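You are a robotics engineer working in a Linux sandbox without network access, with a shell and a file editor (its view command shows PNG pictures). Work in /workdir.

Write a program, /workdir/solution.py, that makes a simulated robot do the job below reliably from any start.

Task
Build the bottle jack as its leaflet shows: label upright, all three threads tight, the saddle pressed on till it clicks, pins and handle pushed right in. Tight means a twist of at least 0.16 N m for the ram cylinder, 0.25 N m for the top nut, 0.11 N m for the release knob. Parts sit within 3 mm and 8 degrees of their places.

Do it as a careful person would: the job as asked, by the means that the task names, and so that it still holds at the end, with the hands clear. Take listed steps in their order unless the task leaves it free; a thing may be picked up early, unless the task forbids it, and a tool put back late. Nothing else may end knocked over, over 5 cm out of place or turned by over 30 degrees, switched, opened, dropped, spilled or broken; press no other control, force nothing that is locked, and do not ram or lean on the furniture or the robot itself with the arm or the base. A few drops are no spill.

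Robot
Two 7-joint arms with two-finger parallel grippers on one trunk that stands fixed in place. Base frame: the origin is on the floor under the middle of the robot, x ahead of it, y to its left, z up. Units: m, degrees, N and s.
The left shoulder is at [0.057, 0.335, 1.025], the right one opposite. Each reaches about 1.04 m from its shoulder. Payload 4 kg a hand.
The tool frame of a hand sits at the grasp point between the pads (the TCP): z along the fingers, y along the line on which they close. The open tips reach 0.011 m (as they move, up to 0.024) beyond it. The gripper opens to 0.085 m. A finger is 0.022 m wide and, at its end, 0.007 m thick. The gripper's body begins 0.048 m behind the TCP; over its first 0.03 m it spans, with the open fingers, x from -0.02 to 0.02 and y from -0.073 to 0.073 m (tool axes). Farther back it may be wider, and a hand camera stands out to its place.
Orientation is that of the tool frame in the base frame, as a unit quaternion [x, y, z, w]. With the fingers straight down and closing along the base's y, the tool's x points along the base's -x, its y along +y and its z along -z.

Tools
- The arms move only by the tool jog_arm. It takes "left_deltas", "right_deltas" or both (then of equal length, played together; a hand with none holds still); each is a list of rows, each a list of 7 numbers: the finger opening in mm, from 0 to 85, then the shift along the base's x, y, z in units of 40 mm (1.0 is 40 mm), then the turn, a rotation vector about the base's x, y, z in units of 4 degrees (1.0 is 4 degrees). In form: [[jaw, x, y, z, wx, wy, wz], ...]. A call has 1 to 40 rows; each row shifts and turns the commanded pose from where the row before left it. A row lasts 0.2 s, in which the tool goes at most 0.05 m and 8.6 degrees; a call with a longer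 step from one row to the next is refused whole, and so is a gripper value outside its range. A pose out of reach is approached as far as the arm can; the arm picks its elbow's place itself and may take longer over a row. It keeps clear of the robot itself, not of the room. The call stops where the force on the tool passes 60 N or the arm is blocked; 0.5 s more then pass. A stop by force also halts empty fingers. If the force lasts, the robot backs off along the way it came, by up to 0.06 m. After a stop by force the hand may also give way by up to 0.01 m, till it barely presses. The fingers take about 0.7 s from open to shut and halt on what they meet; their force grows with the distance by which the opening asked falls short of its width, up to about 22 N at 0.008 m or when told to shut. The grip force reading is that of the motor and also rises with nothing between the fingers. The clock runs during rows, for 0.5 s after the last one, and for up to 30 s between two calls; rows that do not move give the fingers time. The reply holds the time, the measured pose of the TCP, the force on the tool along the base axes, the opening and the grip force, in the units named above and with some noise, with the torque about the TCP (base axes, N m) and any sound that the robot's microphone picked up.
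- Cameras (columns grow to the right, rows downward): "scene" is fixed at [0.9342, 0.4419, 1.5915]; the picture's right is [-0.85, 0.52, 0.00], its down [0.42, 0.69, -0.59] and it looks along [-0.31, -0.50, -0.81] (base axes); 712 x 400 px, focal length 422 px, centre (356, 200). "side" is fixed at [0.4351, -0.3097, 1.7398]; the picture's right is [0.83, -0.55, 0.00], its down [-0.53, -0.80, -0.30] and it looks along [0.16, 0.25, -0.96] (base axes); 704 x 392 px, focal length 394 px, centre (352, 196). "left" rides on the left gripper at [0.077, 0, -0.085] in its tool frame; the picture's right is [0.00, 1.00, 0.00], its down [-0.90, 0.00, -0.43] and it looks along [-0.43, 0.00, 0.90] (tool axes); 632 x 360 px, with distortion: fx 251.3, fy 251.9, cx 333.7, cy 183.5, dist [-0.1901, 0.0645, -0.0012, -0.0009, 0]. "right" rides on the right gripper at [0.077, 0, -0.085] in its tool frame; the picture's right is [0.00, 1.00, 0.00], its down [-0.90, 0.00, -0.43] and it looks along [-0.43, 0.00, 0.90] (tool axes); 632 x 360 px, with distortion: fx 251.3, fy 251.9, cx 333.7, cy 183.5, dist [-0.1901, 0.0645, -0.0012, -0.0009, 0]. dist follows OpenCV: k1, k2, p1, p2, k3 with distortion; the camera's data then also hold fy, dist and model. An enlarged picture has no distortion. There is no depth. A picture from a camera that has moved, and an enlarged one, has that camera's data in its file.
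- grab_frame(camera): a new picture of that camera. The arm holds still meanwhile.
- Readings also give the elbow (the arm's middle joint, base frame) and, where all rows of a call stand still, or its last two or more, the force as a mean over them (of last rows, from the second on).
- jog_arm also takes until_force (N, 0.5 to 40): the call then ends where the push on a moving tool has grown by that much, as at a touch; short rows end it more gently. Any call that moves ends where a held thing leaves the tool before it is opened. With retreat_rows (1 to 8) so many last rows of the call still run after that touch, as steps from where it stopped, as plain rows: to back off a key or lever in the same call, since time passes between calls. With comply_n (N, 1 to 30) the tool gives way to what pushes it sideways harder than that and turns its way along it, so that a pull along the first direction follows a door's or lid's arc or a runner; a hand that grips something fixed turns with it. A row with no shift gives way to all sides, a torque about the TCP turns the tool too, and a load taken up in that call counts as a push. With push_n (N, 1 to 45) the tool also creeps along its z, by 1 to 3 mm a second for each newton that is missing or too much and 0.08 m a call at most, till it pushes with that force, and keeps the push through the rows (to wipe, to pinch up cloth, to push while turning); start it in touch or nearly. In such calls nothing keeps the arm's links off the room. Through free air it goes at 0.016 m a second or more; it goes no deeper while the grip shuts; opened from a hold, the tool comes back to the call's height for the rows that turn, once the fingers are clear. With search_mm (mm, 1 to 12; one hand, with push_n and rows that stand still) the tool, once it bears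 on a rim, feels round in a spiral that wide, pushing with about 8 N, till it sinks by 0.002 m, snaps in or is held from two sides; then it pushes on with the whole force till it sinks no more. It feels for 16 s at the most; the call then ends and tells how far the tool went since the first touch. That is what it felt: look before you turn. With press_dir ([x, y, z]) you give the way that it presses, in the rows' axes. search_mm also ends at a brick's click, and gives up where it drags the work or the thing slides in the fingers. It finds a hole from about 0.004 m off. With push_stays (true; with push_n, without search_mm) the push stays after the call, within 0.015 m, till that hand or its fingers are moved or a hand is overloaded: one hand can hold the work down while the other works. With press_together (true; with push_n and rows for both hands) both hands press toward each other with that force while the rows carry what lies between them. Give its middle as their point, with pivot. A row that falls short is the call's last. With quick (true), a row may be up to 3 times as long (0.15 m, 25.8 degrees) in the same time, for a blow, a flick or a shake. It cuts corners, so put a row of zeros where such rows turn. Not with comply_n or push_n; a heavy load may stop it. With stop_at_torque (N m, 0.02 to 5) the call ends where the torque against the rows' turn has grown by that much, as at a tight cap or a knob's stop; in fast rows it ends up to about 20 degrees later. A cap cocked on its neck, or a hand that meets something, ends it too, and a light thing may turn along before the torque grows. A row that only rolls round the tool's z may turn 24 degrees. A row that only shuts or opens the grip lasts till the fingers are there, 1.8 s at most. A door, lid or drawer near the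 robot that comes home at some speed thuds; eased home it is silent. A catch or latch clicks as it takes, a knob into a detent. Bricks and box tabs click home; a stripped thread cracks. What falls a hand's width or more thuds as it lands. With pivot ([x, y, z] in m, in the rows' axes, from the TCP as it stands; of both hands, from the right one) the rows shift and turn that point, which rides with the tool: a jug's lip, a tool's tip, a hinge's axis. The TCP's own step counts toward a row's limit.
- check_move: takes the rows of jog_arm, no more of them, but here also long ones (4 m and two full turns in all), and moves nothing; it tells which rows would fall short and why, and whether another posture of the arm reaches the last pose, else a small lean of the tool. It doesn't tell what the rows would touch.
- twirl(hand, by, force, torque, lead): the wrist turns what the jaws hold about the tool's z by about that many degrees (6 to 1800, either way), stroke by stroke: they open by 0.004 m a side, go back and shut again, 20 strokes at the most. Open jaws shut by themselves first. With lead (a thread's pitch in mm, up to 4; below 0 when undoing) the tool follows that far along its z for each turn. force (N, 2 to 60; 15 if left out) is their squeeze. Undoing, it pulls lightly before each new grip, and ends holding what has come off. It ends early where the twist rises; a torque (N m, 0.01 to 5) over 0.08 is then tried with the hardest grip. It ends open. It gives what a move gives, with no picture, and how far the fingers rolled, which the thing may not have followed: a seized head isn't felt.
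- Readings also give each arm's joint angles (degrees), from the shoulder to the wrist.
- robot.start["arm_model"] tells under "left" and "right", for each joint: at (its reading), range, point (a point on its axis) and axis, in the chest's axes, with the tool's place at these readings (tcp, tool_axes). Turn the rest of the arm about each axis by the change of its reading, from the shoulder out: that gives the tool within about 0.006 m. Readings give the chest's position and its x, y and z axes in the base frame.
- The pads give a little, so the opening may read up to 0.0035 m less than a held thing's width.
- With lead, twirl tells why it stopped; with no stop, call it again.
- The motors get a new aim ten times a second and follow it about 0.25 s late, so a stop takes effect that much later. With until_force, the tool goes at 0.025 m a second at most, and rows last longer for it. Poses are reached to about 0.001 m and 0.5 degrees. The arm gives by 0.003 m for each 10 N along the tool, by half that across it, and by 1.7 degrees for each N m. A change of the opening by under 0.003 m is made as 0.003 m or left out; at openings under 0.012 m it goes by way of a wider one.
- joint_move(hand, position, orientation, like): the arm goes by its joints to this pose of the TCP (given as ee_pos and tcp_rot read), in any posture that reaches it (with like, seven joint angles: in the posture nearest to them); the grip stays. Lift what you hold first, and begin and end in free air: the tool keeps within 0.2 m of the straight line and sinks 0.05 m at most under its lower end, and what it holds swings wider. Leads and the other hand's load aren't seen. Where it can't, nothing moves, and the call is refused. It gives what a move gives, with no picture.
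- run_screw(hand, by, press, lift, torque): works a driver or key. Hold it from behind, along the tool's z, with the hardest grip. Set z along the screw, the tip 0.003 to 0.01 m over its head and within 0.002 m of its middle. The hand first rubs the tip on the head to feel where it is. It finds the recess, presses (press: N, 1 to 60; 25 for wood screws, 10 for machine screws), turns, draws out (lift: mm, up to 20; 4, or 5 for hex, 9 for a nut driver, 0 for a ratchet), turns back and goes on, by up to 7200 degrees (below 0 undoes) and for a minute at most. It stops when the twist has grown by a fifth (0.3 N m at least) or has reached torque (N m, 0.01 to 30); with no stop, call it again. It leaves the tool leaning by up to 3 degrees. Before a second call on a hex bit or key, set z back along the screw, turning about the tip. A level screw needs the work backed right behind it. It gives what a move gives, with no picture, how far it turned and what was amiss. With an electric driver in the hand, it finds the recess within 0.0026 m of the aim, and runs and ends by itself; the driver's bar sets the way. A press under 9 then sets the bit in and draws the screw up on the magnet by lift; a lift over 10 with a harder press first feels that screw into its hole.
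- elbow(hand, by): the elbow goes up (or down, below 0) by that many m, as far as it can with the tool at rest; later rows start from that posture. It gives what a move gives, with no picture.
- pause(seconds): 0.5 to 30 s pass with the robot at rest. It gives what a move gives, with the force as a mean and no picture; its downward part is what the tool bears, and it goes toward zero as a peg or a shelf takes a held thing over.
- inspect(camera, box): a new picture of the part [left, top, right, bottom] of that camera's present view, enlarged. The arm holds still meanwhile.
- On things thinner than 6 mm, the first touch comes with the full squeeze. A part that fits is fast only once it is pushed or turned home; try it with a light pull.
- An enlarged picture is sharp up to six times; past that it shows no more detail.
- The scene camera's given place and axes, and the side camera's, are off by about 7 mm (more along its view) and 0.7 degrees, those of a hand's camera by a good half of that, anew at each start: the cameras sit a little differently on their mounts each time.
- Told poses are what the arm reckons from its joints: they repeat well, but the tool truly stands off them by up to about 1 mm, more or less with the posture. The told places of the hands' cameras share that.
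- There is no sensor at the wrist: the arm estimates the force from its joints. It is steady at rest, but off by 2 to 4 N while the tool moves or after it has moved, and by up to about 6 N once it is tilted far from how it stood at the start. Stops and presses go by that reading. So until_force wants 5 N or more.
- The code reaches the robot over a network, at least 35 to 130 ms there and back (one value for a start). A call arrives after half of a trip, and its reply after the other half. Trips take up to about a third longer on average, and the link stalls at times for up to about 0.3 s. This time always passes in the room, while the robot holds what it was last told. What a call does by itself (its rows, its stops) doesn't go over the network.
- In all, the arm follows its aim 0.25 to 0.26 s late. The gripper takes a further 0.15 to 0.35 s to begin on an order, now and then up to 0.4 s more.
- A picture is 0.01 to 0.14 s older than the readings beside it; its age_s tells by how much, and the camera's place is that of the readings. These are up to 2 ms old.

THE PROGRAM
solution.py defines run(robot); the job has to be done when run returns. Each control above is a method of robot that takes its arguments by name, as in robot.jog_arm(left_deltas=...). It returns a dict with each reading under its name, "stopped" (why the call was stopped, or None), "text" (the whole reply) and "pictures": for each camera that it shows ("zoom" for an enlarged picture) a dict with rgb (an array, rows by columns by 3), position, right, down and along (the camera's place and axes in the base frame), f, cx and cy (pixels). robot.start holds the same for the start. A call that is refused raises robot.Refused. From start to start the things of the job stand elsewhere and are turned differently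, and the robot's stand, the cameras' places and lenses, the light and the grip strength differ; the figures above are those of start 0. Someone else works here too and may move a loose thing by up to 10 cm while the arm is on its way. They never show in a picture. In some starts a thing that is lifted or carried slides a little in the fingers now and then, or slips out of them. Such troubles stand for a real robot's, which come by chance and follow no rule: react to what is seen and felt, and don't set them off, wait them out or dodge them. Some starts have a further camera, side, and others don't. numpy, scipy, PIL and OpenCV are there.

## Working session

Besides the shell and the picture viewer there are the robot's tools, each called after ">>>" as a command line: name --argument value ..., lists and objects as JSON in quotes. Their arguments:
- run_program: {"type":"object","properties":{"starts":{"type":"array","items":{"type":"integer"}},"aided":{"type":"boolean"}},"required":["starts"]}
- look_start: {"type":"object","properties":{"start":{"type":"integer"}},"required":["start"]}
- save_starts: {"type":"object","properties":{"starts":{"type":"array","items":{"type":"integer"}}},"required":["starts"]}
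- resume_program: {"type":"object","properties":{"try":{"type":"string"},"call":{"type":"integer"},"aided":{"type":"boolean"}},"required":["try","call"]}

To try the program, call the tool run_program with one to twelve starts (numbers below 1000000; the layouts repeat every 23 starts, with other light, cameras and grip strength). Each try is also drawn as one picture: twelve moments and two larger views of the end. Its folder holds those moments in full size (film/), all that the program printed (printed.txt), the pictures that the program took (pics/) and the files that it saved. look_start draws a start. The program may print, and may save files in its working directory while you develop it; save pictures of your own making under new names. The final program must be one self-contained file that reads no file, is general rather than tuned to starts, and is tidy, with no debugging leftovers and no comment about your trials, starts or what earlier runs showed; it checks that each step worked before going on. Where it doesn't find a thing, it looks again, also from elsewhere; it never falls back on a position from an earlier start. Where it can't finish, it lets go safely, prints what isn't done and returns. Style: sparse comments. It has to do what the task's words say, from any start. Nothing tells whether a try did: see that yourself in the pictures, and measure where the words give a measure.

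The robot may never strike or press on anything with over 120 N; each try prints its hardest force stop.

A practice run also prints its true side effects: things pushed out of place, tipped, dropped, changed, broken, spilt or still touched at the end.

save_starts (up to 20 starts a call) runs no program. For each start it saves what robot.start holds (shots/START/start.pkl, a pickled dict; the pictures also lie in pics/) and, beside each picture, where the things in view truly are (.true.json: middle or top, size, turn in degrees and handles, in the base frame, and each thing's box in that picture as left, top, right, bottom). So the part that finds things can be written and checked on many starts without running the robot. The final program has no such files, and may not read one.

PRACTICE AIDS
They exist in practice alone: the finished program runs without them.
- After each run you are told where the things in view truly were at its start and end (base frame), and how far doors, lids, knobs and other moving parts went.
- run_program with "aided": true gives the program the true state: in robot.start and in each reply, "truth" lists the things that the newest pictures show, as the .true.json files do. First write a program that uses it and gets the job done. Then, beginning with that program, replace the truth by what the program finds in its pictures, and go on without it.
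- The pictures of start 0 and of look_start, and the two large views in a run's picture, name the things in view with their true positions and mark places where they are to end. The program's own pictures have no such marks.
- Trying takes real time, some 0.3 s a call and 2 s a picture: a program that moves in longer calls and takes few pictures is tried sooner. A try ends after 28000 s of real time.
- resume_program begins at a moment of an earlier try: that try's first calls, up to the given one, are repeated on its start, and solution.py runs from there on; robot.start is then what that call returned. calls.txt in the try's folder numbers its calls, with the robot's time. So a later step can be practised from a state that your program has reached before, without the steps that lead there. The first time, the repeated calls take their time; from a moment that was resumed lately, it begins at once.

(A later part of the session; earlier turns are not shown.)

```bash
cd /workdir; cat src/10_hand.py src/20_vision.py; cat tools/dev.py; cat lib0.py
```

```text
# ---------------------------------------------------------------- the gripper

MOUNT = frame([0.077, 0, -0.0845], [-0.9026, 0, -0.4305], [-0.4305, 0, 0.9026])


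def tip_reach(opening):
    """How far the fingertips stand beyond the TCP at that opening, in mm."""
    return np.sqrt(57.5 ** 2 - (opening / 2 - 5.7) ** 2) - 33


def link(a, b, thick, wide):
    a, b = np.array([0, *a]), np.array([0, *b])
    return block(-thick, thick, -wide, wide, -thick / 2, norm(b - a) + thick / 2, frame(a * MM, X, b - a))


@lru_cache(None)
def gripper(opening):
    """Pads and the rest of the hand as solids in the tool frame; the opening is in whole mm."""
    y, tip = opening / 2, tip_reach(opening)
    knuckle = np.array([y + 7.5, tip - 44.5])
    swing = np.arctan2(37, 44) - np.arctan2(knuckle[0] - 13.2, knuckle[1] + 77.5)
    crank = np.array([30.6, -83.5]) + 31.8 * np.array([np.cos(swing - 0.13), np.sin(swing - 0.13)])
    pads = [block(-11, 11, y, y + 7.5, tip - 37.5, tip)]
    body = [block(-8, 8, y + 7, y + 13, tip - 40, tip - 9),
            block(-13.5, 13.5, y + 1, y + 29, tip - 56, tip - 38),
            link((13.2, -77.5), knuckle, 6, 19.5),
            link(crank, knuckle + (18, -6.5), 6, 14),
            link((30.6, -83.5), crank, 7, 10)]
    pads, body = ([s.moved(turn(Z, a)) for s in side for a in (0, 180)] for side in (pads, body))
    body += [block(-30, 30, -38, 38, -100, -64), tube(0, 43, -220, -88),
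             block(30, 100, -24, 24, -128, -72), block(0, 85, -48, 48, -205, -140)]
    return pads, body


def pad_faces(opening):
    """The light side faces of the pads, which the hand's camera always sees."""
    y, tip = opening / 2, tip_reach(opening)
    faces = [prism(rectangle(-tip, 37.5 - tip, a, a + 6.5), 10.9, 11, 0, ALONG_X) for a in (y + 1, -y - 7.5)]
    return Shape(faces, []).seen(EYE, pos(MOUNT))


# ---------------------------------------------------------------- pictures

def camera_pose(picture):
    return frame(picture["position"], picture["down"], picture["along"])


class View:
    """An undistorted picture with its camera's pose and the solids that stand in its way."""

    def __init__(self, picture, T, screens=()):
        self.rgb = picture["rgb"]
        self.f, self.centre = picture["f"], np.array([picture["cx"], picture["cy"]]) - 0.5
        self.T, self.screens = T, list(screens)
        self.size = np.array(self.rgb.shape[1::-1])
        self.levels = {}

    @property
    def eye(self):
        return self.T[:3, 3]

    def project(self, points):
        c = (points - self.eye) @ self.T[:3, :3]
        depth = np.maximum(c[..., 2], 0.01)
        return c[..., :2] / depth[..., None] * self.f + self.centre, depth

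    def inside(self, uv, border=3):
        return ((uv > border) & (uv < self.size - 1 - border)).all(-1)

    def on_plane(self, uv, z):
        ray = np.c_[(np.asarray(uv) - self.centre) / self.f, np.ones(len(uv))] @ self.T[:3, :3].T
        return self.eye + ray * ((z - self.eye[2]) / np.minimum(ray[:, 2], -1e-3))[:, None]

    def colours(self, points):
        uv = self.project(points)[0].astype(np.float32)
        return cv2.remap(self.rgb, uv[None], None, cv2.INTER_LINEAR, borderMode=cv2.BORDER_REPLICATE)[0].astype(float)

    def slopes(self, level):
        """Slopes of log brightness in each colour at half size per level, in units of the picture's grain."""
        if level not in self.levels:
            image = self.rgb.astype(np.float32)
            for _ in range(level):
                image = cv2.pyrDown(image)
            image = np.log(cv2.GaussianBlur(image, (0, 0), 0.6 if level else 1.0) + 30)
            gx, gy = (cv2.Sobel(image, cv2.CV_32F, k, 1 - k, scale=0.125) for k in (1, 0))
            grain = max(np.percentile(np.sqrt((gx * gx + gy * gy).sum(2)), 35), 0.003)
            self.levels[level] = gx / grain, gy / grain
        return self.levels[level]

    def lay(self, T, edges):
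        """Where the edges fall in the picture: points, normals, depths and weights, and which fall inside."""
        at = apply(T, edges.at)
        uv, depth = self.project(at)
        tangent = self.project(at + edges.along @ T[:3, :3].T * 1e-4)[0] - uv
        foreshortening = np.minimum(np.linalg.norm(tangent, axis=1) * depth / self.f / 1e-4, 1)
        normal = unit(tangent)[:, ::-1] * (1, -1)
        return uv, normal, depth, edges.weight * foreshortening, self.inside(uv) & (depth > 0.02)

    def search(self, uv, normal, spread):
        """The offset along each normal to the edge that the picture shows near it, and how sure that is."""
        level = int(np.clip(np.log2(max(spread, 1) / 1.8), 0, 3))
        scale = 2 ** level
        spread = max(spread / scale, 1.1)
        steps = np.arange(-int(2.5 * spread) - 2, int(2.5 * spread) + 3)
        line = uv[:, None] / scale + normal[:, None] * steps[:, None]
        tangent = (normal[:, ::-1] * (1, -1))[:, None]
        gx, gy = (sum(cv2.remap(g, (line + k * tangent).astype(np.float32), None, cv2.INTER_LINEAR)
                      for k in (-1.5, 0, 1.5)) / 3 for g in self.slopes(level))
        nx, ny = normal[:, None, None, 0], normal[:, None, None, 1]
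        across = np.linalg.norm(gx * nx + gy * ny, axis=2)
        lengthwise = np.linalg.norm(gy * nx - gx * ny, axis=2)[:, 1:-1]
        a, b, c = across[:, :-2], across[:, 1:-1], across[:, 2:]
        offset = steps[1:-1] + np.clip(0.5 * (c - a) / np.maximum(2 * b - a - c, 1e-6), -0.5, 0.5)
        clean = np.maximum(b - 1.5 * lengthwise, 0) * (b >= a) * (b > c)
        strength = clean ** 2 / (clean ** 2 + 9)
        near = strength * np.exp(-0.5 * (offset / spread) ** 2)
        pull = near * np.sqrt(clean)
        return scale * (pull * offset).sum(1) / (pull.sum(1) + 1e-9), near.max(1)


Fit = namedtuple("Fit", "T score length doubt")
COARSE = (4, 2.5, 1.5, 0.8, 0.45, 0.3)
FINE = (1.5, 0.8, 0.45, 0.3)


def match(view, T, edges, spread):
    """For each edge sample: how a small motion of the shape shifts it, how far off it is, its weight and sureness."""
    uv, normal, depth, weight, inside = view.lay(T, edges)
    if inside.sum() < 4:
        return np.zeros((0, 6)), np.zeros(0), np.zeros(0), np.zeros(0)
    uv, normal, depth, weight, at = (a[inside] for a in (uv, normal, depth, weight, edges.at))
    offset, sure = view.search(uv, normal, spread * view.f / np.median(depth))
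    pull = np.c_[normal, -(normal * (uv - view.centre)).sum(1) / view.f] @ view.T[:3, :3].T @ T[:3, :3]
    return np.c_[pull, np.cross(at, pull)], offset * depth / view.f, weight, sure


def solve(measure, T, give, spreads):
    """Moves T, held to its start by give, till the matches that measure(T, spread) lists agree."""
    start, stiffness = T, np.diag(1 / np.maximum(give, 1e-6) ** 2)
    for spread in np.repeat(spreads, 3) * MM:
        J, off, weight, sure = map(np.concatenate, zip(*measure(T, spread)))
        w = weight * sure / (6 * MM * spread ** 2)
        H = J.T @ (J * w[:, None]) + stiffness
        T = T @ from_twist(np.linalg.solve(H, J.T @ (w * off) - stiffness @ twist_of(inv(start) @ T)))
    score = float(weight @ sure / (weight.sum() + 5 * MM))
    return Fit(T, score, float(weight.sum()), np.sqrt(np.diag(np.linalg.inv(H))))


def fit(shape, T, views, give, others=(), spreads=COARSE):
    shown = {}

    def measure(T, spread):
        if spread not in shown:
            shown[spread] = [shape.seen(T, v.eye, [*v.screens, *others]) for v in views]
        return [match(v, T, edges, spread) for v, edges in zip(views, shown[spread])]
    return solve(measure, T, give, spreads)

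import sys,glob,pickle,numpy as np
from PIL import Image,ImageDraw
np.set_printoptions(precision=3, suppress=True, linewidth=200)
for f in sorted(glob.glob('/workdir/src/[0-8]*.py')): exec(compile(open(f).read(),f,'exec'))
def overlay(view,items,k=1,crop=None,text=''):
    im=Image.fromarray(view.rgb).resize((view.size[0]*k,view.size[1]*k),Image.BICUBIC); d=ImageDraw.Draw(im)
    for it in items:
        T,e=it[1],it[0]
        if isinstance(e,Shape): e=e.seen(T,view.eye,view.screens+list(it[2] if len(it)>2 else []))
        uv=(view.project(apply(T,e.at))[0]+0.5)*k
        for u,v in uv: d.rectangle([u-1,v-1,u,v],fill=(0,255,0))
    if crop: im=im.crop([c*k for c in crop])
    if view.size[0]==632: im=im.rotate(180)
    ImageDraw.Draw(im).text((3,3),text,fill=(255,255,0))
    return im
def sheet(ims,nc=3,out='/tmp/m.png',scale=1):
    w=max(i.size[0] for i in ims); h=max(i.size[1] for i in ims)
    W=Image.new('RGB',(w*nc,h*((len(ims)+nc-1)//nc)))
    for j,im in enumerate(ims): W.paste(im,((j%nc)*w,(j//nc)*h))
    if scale!=1: W=W.resize((int(W.size[0]*scale),int(W.size[1]*scale)),Image.LANCZOS)
    W.save(out)
def show(T): return f"{(pos(T)*1000).round(2)} rv {np.degrees(rotvec(T)).round(2)}"
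from scipy.optimize import least_squares
def toolpose(pic): return camera_pose(pic)@inv(MOUNT)
def mkview(e,D=None):
    D=EYE if D is None else D
    tool=toolpose(e['pic']); pads,body=gripper(int(round(e['w']*1000)))
    v=View(e['pic'],tool@D@MOUNT,[s.moved(tool) for s in pads+body[:-3]]); v.tool=tool
    return v
import builtins
def dimfit(build,P,free,T,views,give,cam=False,spreads=(2,1.2,.7,.4,.25,.2),others=(),eps=0.3,D=None,quiet=False):
    """free dims + pose (+ camera correction) + per-picture shift"""
    P=dict(P); D=EYE.copy() if D is None else D; T0=T.copy(); P0=dict(P)
    groups={}; gi=[groups.setdefault(tuple(np.round(pos(v.tool),3)),len(groups)) for v in views]
    E=np.zeros((len(groups),3))
    for sp in np.repeat(spreads,2):
        sh=build(**P); rows=[]; rhs=[]; ws=[]
        dd=[]
        for k in free:
            for h in (0.003,-0.003):
                s2=build(**{**P,k:P[k]+h})
                if len(s2.at)==len(sh.at): break
            dd.append((s2.at-sh.at)/h)
        index={tuple(a):i for i,a in enumerate(np.c_[sh.at,sh.along])}
        n=6+len(free)+6+3*len(groups); sc=[]
        for v,g in zip(views,gi):
            if cam: v.T=v.tool@D@MOUNT
            base=v.T.copy(); v.T=shift(E[g])@v.T
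            e=sh.seen(T,v.eye,[*v.screens,*others]); ins=v.lay(T,e)[4]
            J,off,w,sure=match(v,T,e,sp*MM); v.T=base
            if not len(off): continue
            ids=np.array([index[tuple(a)] for a in np.c_[e.at,e.along][ins]])
            A=np.zeros((len(off),n)); A[:,:6]=J
            for j,d in enumerate(dd): A[:,6+j]=(J[:,:3]*d[ids]).sum(1)
            if cam:
                M=inv(v.tool@D)@T; pl=J[:,:3]@M[:3,:3].T; at=apply(M,e.at[ins]); A[:,6+len(free):12+len(free)]=-np.c_[pl,np.cross(at,pl)]
            A[:,12+len(free)+3*g:15+len(free)+3*g]=-J[:,:3]@T[:3,:3].T
            rows.append(A); rhs.append(off); ws.append(w*sure/(6*MM*(sp*MM)**2)); sc.append(w@sure/w.sum())
        A=np.vstack(rows); b=np.concatenate(rhs); w=np.concatenate(ws)
        pr=1/np.r_[np.maximum(give,1e-6),[3.]*len(free),slack(4,4,4,.5,.5,.5),[eps*MM]*E.size]**2
        x0=np.r_[twist_of(inv(T0)@T),[P[k]-P0[k] for k in free],twist_of(D),E.ravel()]
        H=A.T@(A*w[:,None])+np.diag(pr); x=np.linalg.solve(H,A.T@(w*b)-pr*x0)
        T=T@from_twist(x[:6])
        for j,k in enumerate(free): P[k]+=x[6+j]
        if cam: D=D@from_twist(x[6+len(free):12+len(free)])
        E+=x[12+len(free):].reshape(-1,3)
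    sd=np.sqrt(np.diag(np.linalg.inv(H)))
    if not quiet:
        print('T',show(T),'score',np.round(sc,2)); print('  ',' '.join(f"{k}={P[k]:.2f}({sd[6+j]:.2f})" for j,k in enumerate(free)))
        if cam: print('D',show(D),'\nE',(E*1000).round(2).tolist())
    return P,T,D
def sift_calib(es,eps=0.25):
    sift=cv2.SIFT_create(contrastThreshold=0.008,enable_precise_upscale=True); F=[]; groups={}
    for e in es:
        v=mkview(e); g=cv2.cvtColor(v.rgb,cv2.COLOR_RGB2GRAY)
        k,d=sift.detectAndCompute(g,None); uv=np.array([p.pt for p in k]); sz=np.array([p.size for p in k])
        ray=unit(np.c_[(uv-v.centre)/v.f,np.ones(len(uv))])
        ok=~hidden(v.eye+ray@v.T[:3,:3].T*0.3,v.eye,v.screens)&(sz/v.f<0.02)
        d=np.sqrt(d/d.sum(1,keepdims=True))
        F.append((groups.setdefault(tuple(np.round(pos(v.tool),3)),len(groups)),v.tool,ray[ok]@MOUNT[:3,:3].T,d[ok]))
    M=[]
    for i,a in enumerate(F):
        for b in F[:i]:
            if a[0]==b[0]: continue
            s=a[3]@b[3].T; j=s.argmax(1); o=np.sort(s,1); good=(np.sqrt(2-2*o[:,-1].clip(0,1))<0.8*np.sqrt(2-2*o[:,-2].clip(0,1)))&(s.argmax(0)[j]==np.arange(len(j)))
            for k in np.flatnonzero(good): M.append((a[0],b[0],a[1],b[1],a[2][k],b[2][j[k]]))
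    ga,gb,Ta,Tb,ra,rb=map(np.array,zip(*M)); n=len(groups)
    def res(x,full=False):
        D=from_twist(x[:6]); E=x[6:].reshape(-1,3); c=apply(D,pos(MOUNT))
        def f(T,r,g): return T[:,:3,:3]@c+T[:,:3,3]+E[g], np.einsum('nij,nj->ni',T[:,:3,:3],r@D[:3,:3].T)
        (oa,da),(ob,db)=f(Ta,ra,ga),f(Tb,rb,gb); nn=unit(np.cross(da,db))
        r=((oa-ob)*nn).sum(1)
        if full:
            t=(np.cross(ob-oa,db)*nn).sum(1)/np.linalg.norm(np.cross(da,db),axis=1); return r,oa+da*t[:,None]
        return r
    x=np.zeros(6+3*n); pr=np.r_[slack(4,4,4,.5,.5,.5),[eps*MM]*(3*n)]
    for s in (6,3,1.5,.7,.4,.25,.2,.2):
        r,Pt=res(x,True); w=((Pt[:,2]>0.72)&(Pt[:,2]<1.05))/(1+(r/(s*MM))**2)/(s*MM)
        o=least_squares(lambda x:np.r_[res(x)*w,x/pr],x,x_scale=pr); x=o.x
    r,Pt=res(x,True); inl=abs(r)<0.5*MM
    sd=np.sqrt(np.diag(np.linalg.inv(o.jac.T@o.jac)))
    print('matches',len(r),'inl',inl.sum(),'rms',r[inl].std()*1000,'D',show(from_twist(x[:6])),'sd',sd[:3]*1000,np.degrees(sd[3:6])); print('E',(x[6:]*1000).round(2).reshape(-1,3).tolist())
    z=Pt[inl][:,2]; print('z hist',[(round(b,4),c) for c,b in zip(*np.histogram(z,np.arange(.73,.765,.001))) if c>8])
    return from_twist(x[:6])
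def rectify(v,T,ext,ppm=8,grid=5,text=''):
    """picture of the plane z=0 of T; ext=(x0,x1,y0,y1) mm; x to the right, y up"""
    x0,x1,y0,y1=ext; xs=x0+(np.arange(int((x1-x0)*ppm))+.5)/ppm; ys=y1-(np.arange(int((y1-y0)*ppm))+.5)/ppm
    G=np.stack([*np.meshgrid(xs,ys),np.zeros((len(ys),len(xs)))],-1)*MM
    uv=v.project(apply(T,G))[0].astype(np.float32)
    im=Image.fromarray(cv2.remap(v.rgb,uv,None,cv2.INTER_CUBIC)); d=ImageDraw.Draw(im)
    for x in np.arange(np.ceil(x0/grid)*grid,x1,grid):
        for y in np.arange(np.ceil(y0/grid)*grid,y1,grid):
            u,w=(x-x0)*ppm-.5,(y1-y)*ppm-.5; d.line([u-2,w,u+2,w],fill=(0,255,0)); d.line([u,w-2,u,w+2],fill=(0,255,0))
        if x%(2*grid)==0: d.text(((x-x0)*ppm-5,im.size[1]-11),f'{x:.0f}',fill=(0,255,255))
    for y in np.arange(np.ceil(y0/grid/2)*grid*2,y1,grid*2): d.text((1,(y1-y)*ppm-6),f'{y:.0f}',fill=(0,255,255))
    d.text((25,2),text,fill=(255,255,0))
    return im
def sweep(views,T,rs,zs,n=72):
    a=np.arange(n)*2*np.pi/n; R,Zs,A=np.meshgrid(rs,zs,a); acc=np.zeros(R.shape[:2]); cnt=np.zeros(R.shape[:2])
    P=apply(T,np.stack([R*np.cos(A),R*np.sin(A),Zs],-1)*MM); Tn=np.stack([-np.sin(A),np.cos(A),0*A],-1)@T[:3,:3].T
    for v in views:
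        uv=v.project(P)[0]; t=unit(v.project(P+Tn*1e-4)[0]-uv); ins=v.inside(uv)
        m=uv.reshape(len(zs),-1,2).astype(np.float32)
        gx,gy=(cv2.remap(g,m,None,cv2.INTER_LINEAR).reshape(*R.shape,3) for g in v.slopes(0))
        ac=np.linalg.norm(gx*t[...,1:]-gy*t[...,:1],axis=-1); al=np.linalg.norm(gx*t[...,:1]+gy*t[...,1:],axis=-1)
        s=np.sqrt(np.maximum(ac-4*al,0)); acc+=(s*ins).sum(-1); cnt+=ins.sum(-1)
    return acc/np.maximum(cnt,20)
def profile(views,T,rr,zr,search=2,ppm=12,text='',top=10):
    from scipy.ndimage import maximum_filter
    rs=np.arange(*rr,0.4); zs=np.arange(*zr,0.5)
    for st in ((search/2,search/4,.2,.1) if search else ()):
        c=[(np.sort(sweep(views,T@mm(x*st,y*st),rs,zs,36).ravel())[-6:].mean(),x,y) for x in(-1,0,1) for y in(-1,0,1)]
        _,x,y=max(c); T=T@mm(x*st,y*st)
    rs=np.arange(*rr,0.1); zs=np.arange(*zr,0.2); S=sweep(views,T,rs,zs)
    pk=np.argwhere((S==maximum_filter(S,(7,7)))&(S>0.4*S.max())); pk=sorted(pk,key=lambda p:-S[tuple(p)])[:top]
    print(text,(pos(T)*1000).round(2),' '.join(f"({rs[j]:.1f},{zs[i]:.1f}):{S[i,j]:.1f}" for i,j in sorted(pk,key=lambda p:-p[1])))
    im=cv2.applyColorMap((S[::-1]/S.max()*255).astype(np.uint8),cv2.COLORMAP_INFERNO)[...,::-1]
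    im=Image.fromarray(im).resize((int((rr[1]-rr[0])*ppm),int((zr[1]-zr[0])*ppm)),Image.BILINEAR); d=ImageDraw.Draw(im)
    for r in range(int(np.ceil(rr[0]/5)*5),int(rr[1]),5):
        d.text(((r-rr[0])*ppm,im.size[1]-11),str(r),fill=(0,255,255))
        for z in range(int(np.ceil(zr[0]/5)*5),int(zr[1]),5): d.point(((r-rr[0])*ppm,(zr[1]-z)*ppm),fill=(0,255,0)); d.text((0,(zr[1]-z)*ppm-5),str(z),fill=(0,255,255))
    d.text((25,2),text,fill=(255,255,0))
    return im
import numpy as np, json, pickle
from scipy.spatial.transform import Rotation as Rot
np.set_printoptions(precision=4, suppress=True, linewidth=200)
def unit(v):
    v=np.asarray(v,float); return v/np.linalg.norm(v)
def rot(axis,deg): return Rot.from_rotvec(unit(axis)*np.radians(deg)).as_matrix()
DOWN=np.diag([-1.,1,-1])
def down(yaw=0,pitch=0): return rot([0,0,1],yaw)@rot([0,1,0],-pitch)@DOWN
class Arm:
    def __init__(s,robot,name):
        s.robot=robot; s.name=name; s.take(robot.start); s.jaw=s.opening*1000
        s.jaw=min(85,s.jaw)
    def take(s,r):
        n=s.name; s.r=r
        s.p=np.array(r[n+'_ee_pos']); s.R=Rot.from_quat(r[n+'_tcp_rot']).as_matrix()
        s.opening=r[n+'_opening']; s.force=np.array(r[n+'_contact_force']); s.q=np.array(r[n+'_joint angles'])
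        return r
    def say(s,tag=''):
        r=s.r;n=s.name
        print(tag,'t',r['clock'],'p',s.p,'rv',np.degrees(Rot.from_matrix(s.R@DOWN.T).as_rotvec()).round(2),'F',s.force,'T',r[n+'_ft_torque'],'open',s.opening,'gf',r[n+'_grip_force'],'q',s.q,'stop',r['stopped'])
        ex=[l for l in r['text'].split('\n') if not l.startswith(('left_','right_','chest','clock'))]
        if ex: print('    >>',ex)
    def jog(s,rows,**k):
        return s.take(s.robot.jog_arm(**{s.name+'_deltas':[[float(x) for x in r] for r in rows]},**k))
    def rows(s,p=None,R=None,step=0.04,turn=8,n=1):
        p=s.p if p is None else np.asarray(p,float); R=s.R if R is None else R
        d=p-s.p; w=np.degrees(Rot.from_matrix(R@s.R.T).as_rotvec())
        n=int(max(n,np.ceil(np.linalg.norm(d)/step),np.ceil(np.linalg.norm(w)/turn)))
        return [[s.jaw,*(d/n/0.04),*(w/n/4)]]*n
    def go(s,p=None,R=None,step=0.04,turn=8,jaw=None,**k):
        if jaw is not None: s.jaw=jaw
        rows=s.rows(p,R,step,turn)
        for i in range(0,len(rows),40):
            r=s.jog(rows[i:i+40],**k)
            if r['stopped']: break
        return r
    def by(s,d,**k): return s.go(s.p+np.asarray(d,float),**k)
    def grip(s,jaw):
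        s.jaw=jaw
        return s.jog([[jaw,0,0,0,0,0,0]])
    def cam_at(s,target,dist,R):
        along=R@np.array([-0.43,0,0.903]); c=np.asarray(target)-along*dist
        return c-R@np.array([0.077,0,-0.085])
def undist_proj(pic,X):
    X=np.atleast_2d(X)-pic['position']
    x=X@pic['right']/(X@pic['along']); y=X@pic['down']/(X@pic['along'])
    if 'dist' in pic:
        k1,k2,p1,p2,k3=pic['dist']; r2=x*x+y*y; g=1+k1*r2+k2*r2*r2+k3*r2**3
        x,y=x*g+2*p1*x*y+p2*(r2+2*x*x),y*g+p1*(r2+2*y*y)+2*p2*x*y
    return np.c_[pic['f']*x+pic['cx'],pic.get('fy',pic['f'])*y+pic['cy']]
def handcam(a):
    return dict(position=a.p+a.R@[0.077,0,-0.085],right=a.R@[0,1,0],down=a.R@[-0.9026,0,-0.4305],along=a.R@[-0.4305,0,0.9026],f=251.3,fy=251.9,cx=333.7,cy=183.5,dist=[-0.1901,0.0645,-0.0012,-0.0009,0])
def zoom(a,X,k=6):
    u,v=undist_proj(handcam(a),X)[0]; w,h=316/k,180/k
    u=np.clip(u,w,632-w); v=np.clip(v,h,360-h)
    return a.robot.inspect(camera=a.name,box=[int(round(t)) for t in (u-w,v-h,u+w,v+h)])['pictures']['zoom']
def look(a,X,dist,R,k=6,off=0.0):
    p=a.cam_at(X,dist,R)+handcam(type('o',(),dict(p=np.zeros(3),R=R)))['down']*off*dist
    a.go(p,R)
    return zoom(a,X,k)
def truth(robot,*names,cam='side'):
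    r=robot.grab_frame(camera=cam)
    t=r.get('truth')
    t=t['things'] if isinstance(t,dict) else t
    out={}
    for x in t:
        if x['name'] in names:
            print('   truth',{k:v for k,v in x.items() if k not in('box','size')}); out[x['name']]=x
    return out
def fk(m,q):
    R=np.eye(3); t=np.zeros(3); pts=[];axs=[]
    for a0,qq,p,ax in zip(m['at'],q,m['point'],m['axis']):
        p=np.array(p); ax=unit(ax)
        pts.append(R@p+t); axs.append(R@ax)
        Q=rot(ax,qq-a0)
        t=t+R@(p-Q@p); R=R@Q
    o=np.array([0,0,1.0248])
    return np.array(pts)+o,np.array(axs),R@np.array(m['tcp'])+t+o,R@np.array(m['tool_axes']).T
def jm(a,p,R,like=None):
    k={} if like is None else dict(like=[float(x) for x in like])
    try: a.take(a.robot.joint_move(hand=a.name,position=[float(x) for x in p],orientation=Rot.from_matrix(R).as_quat().tolist(),**k))
    except a.robot.Refused as e: print('refused',e)
def brief(a,tag=''):
    r=a.r; ex=[l for l in r['text'].split('\n') if not l.startswith(('left_','right_','chest','clock')) and 'joints allow' not in l]
    print(tag,'t',r['clock'],a.p,np.degrees(Rot.from_matrix(a.R@DOWN.T).as_rotvec()).round(1),'F',a.force,'T',r[a.name+'_ft_torque'],'o',a.opening,'q',a.q,'el',r[a.name+'_elbow'],ex or '')
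Arm.say=brief
```

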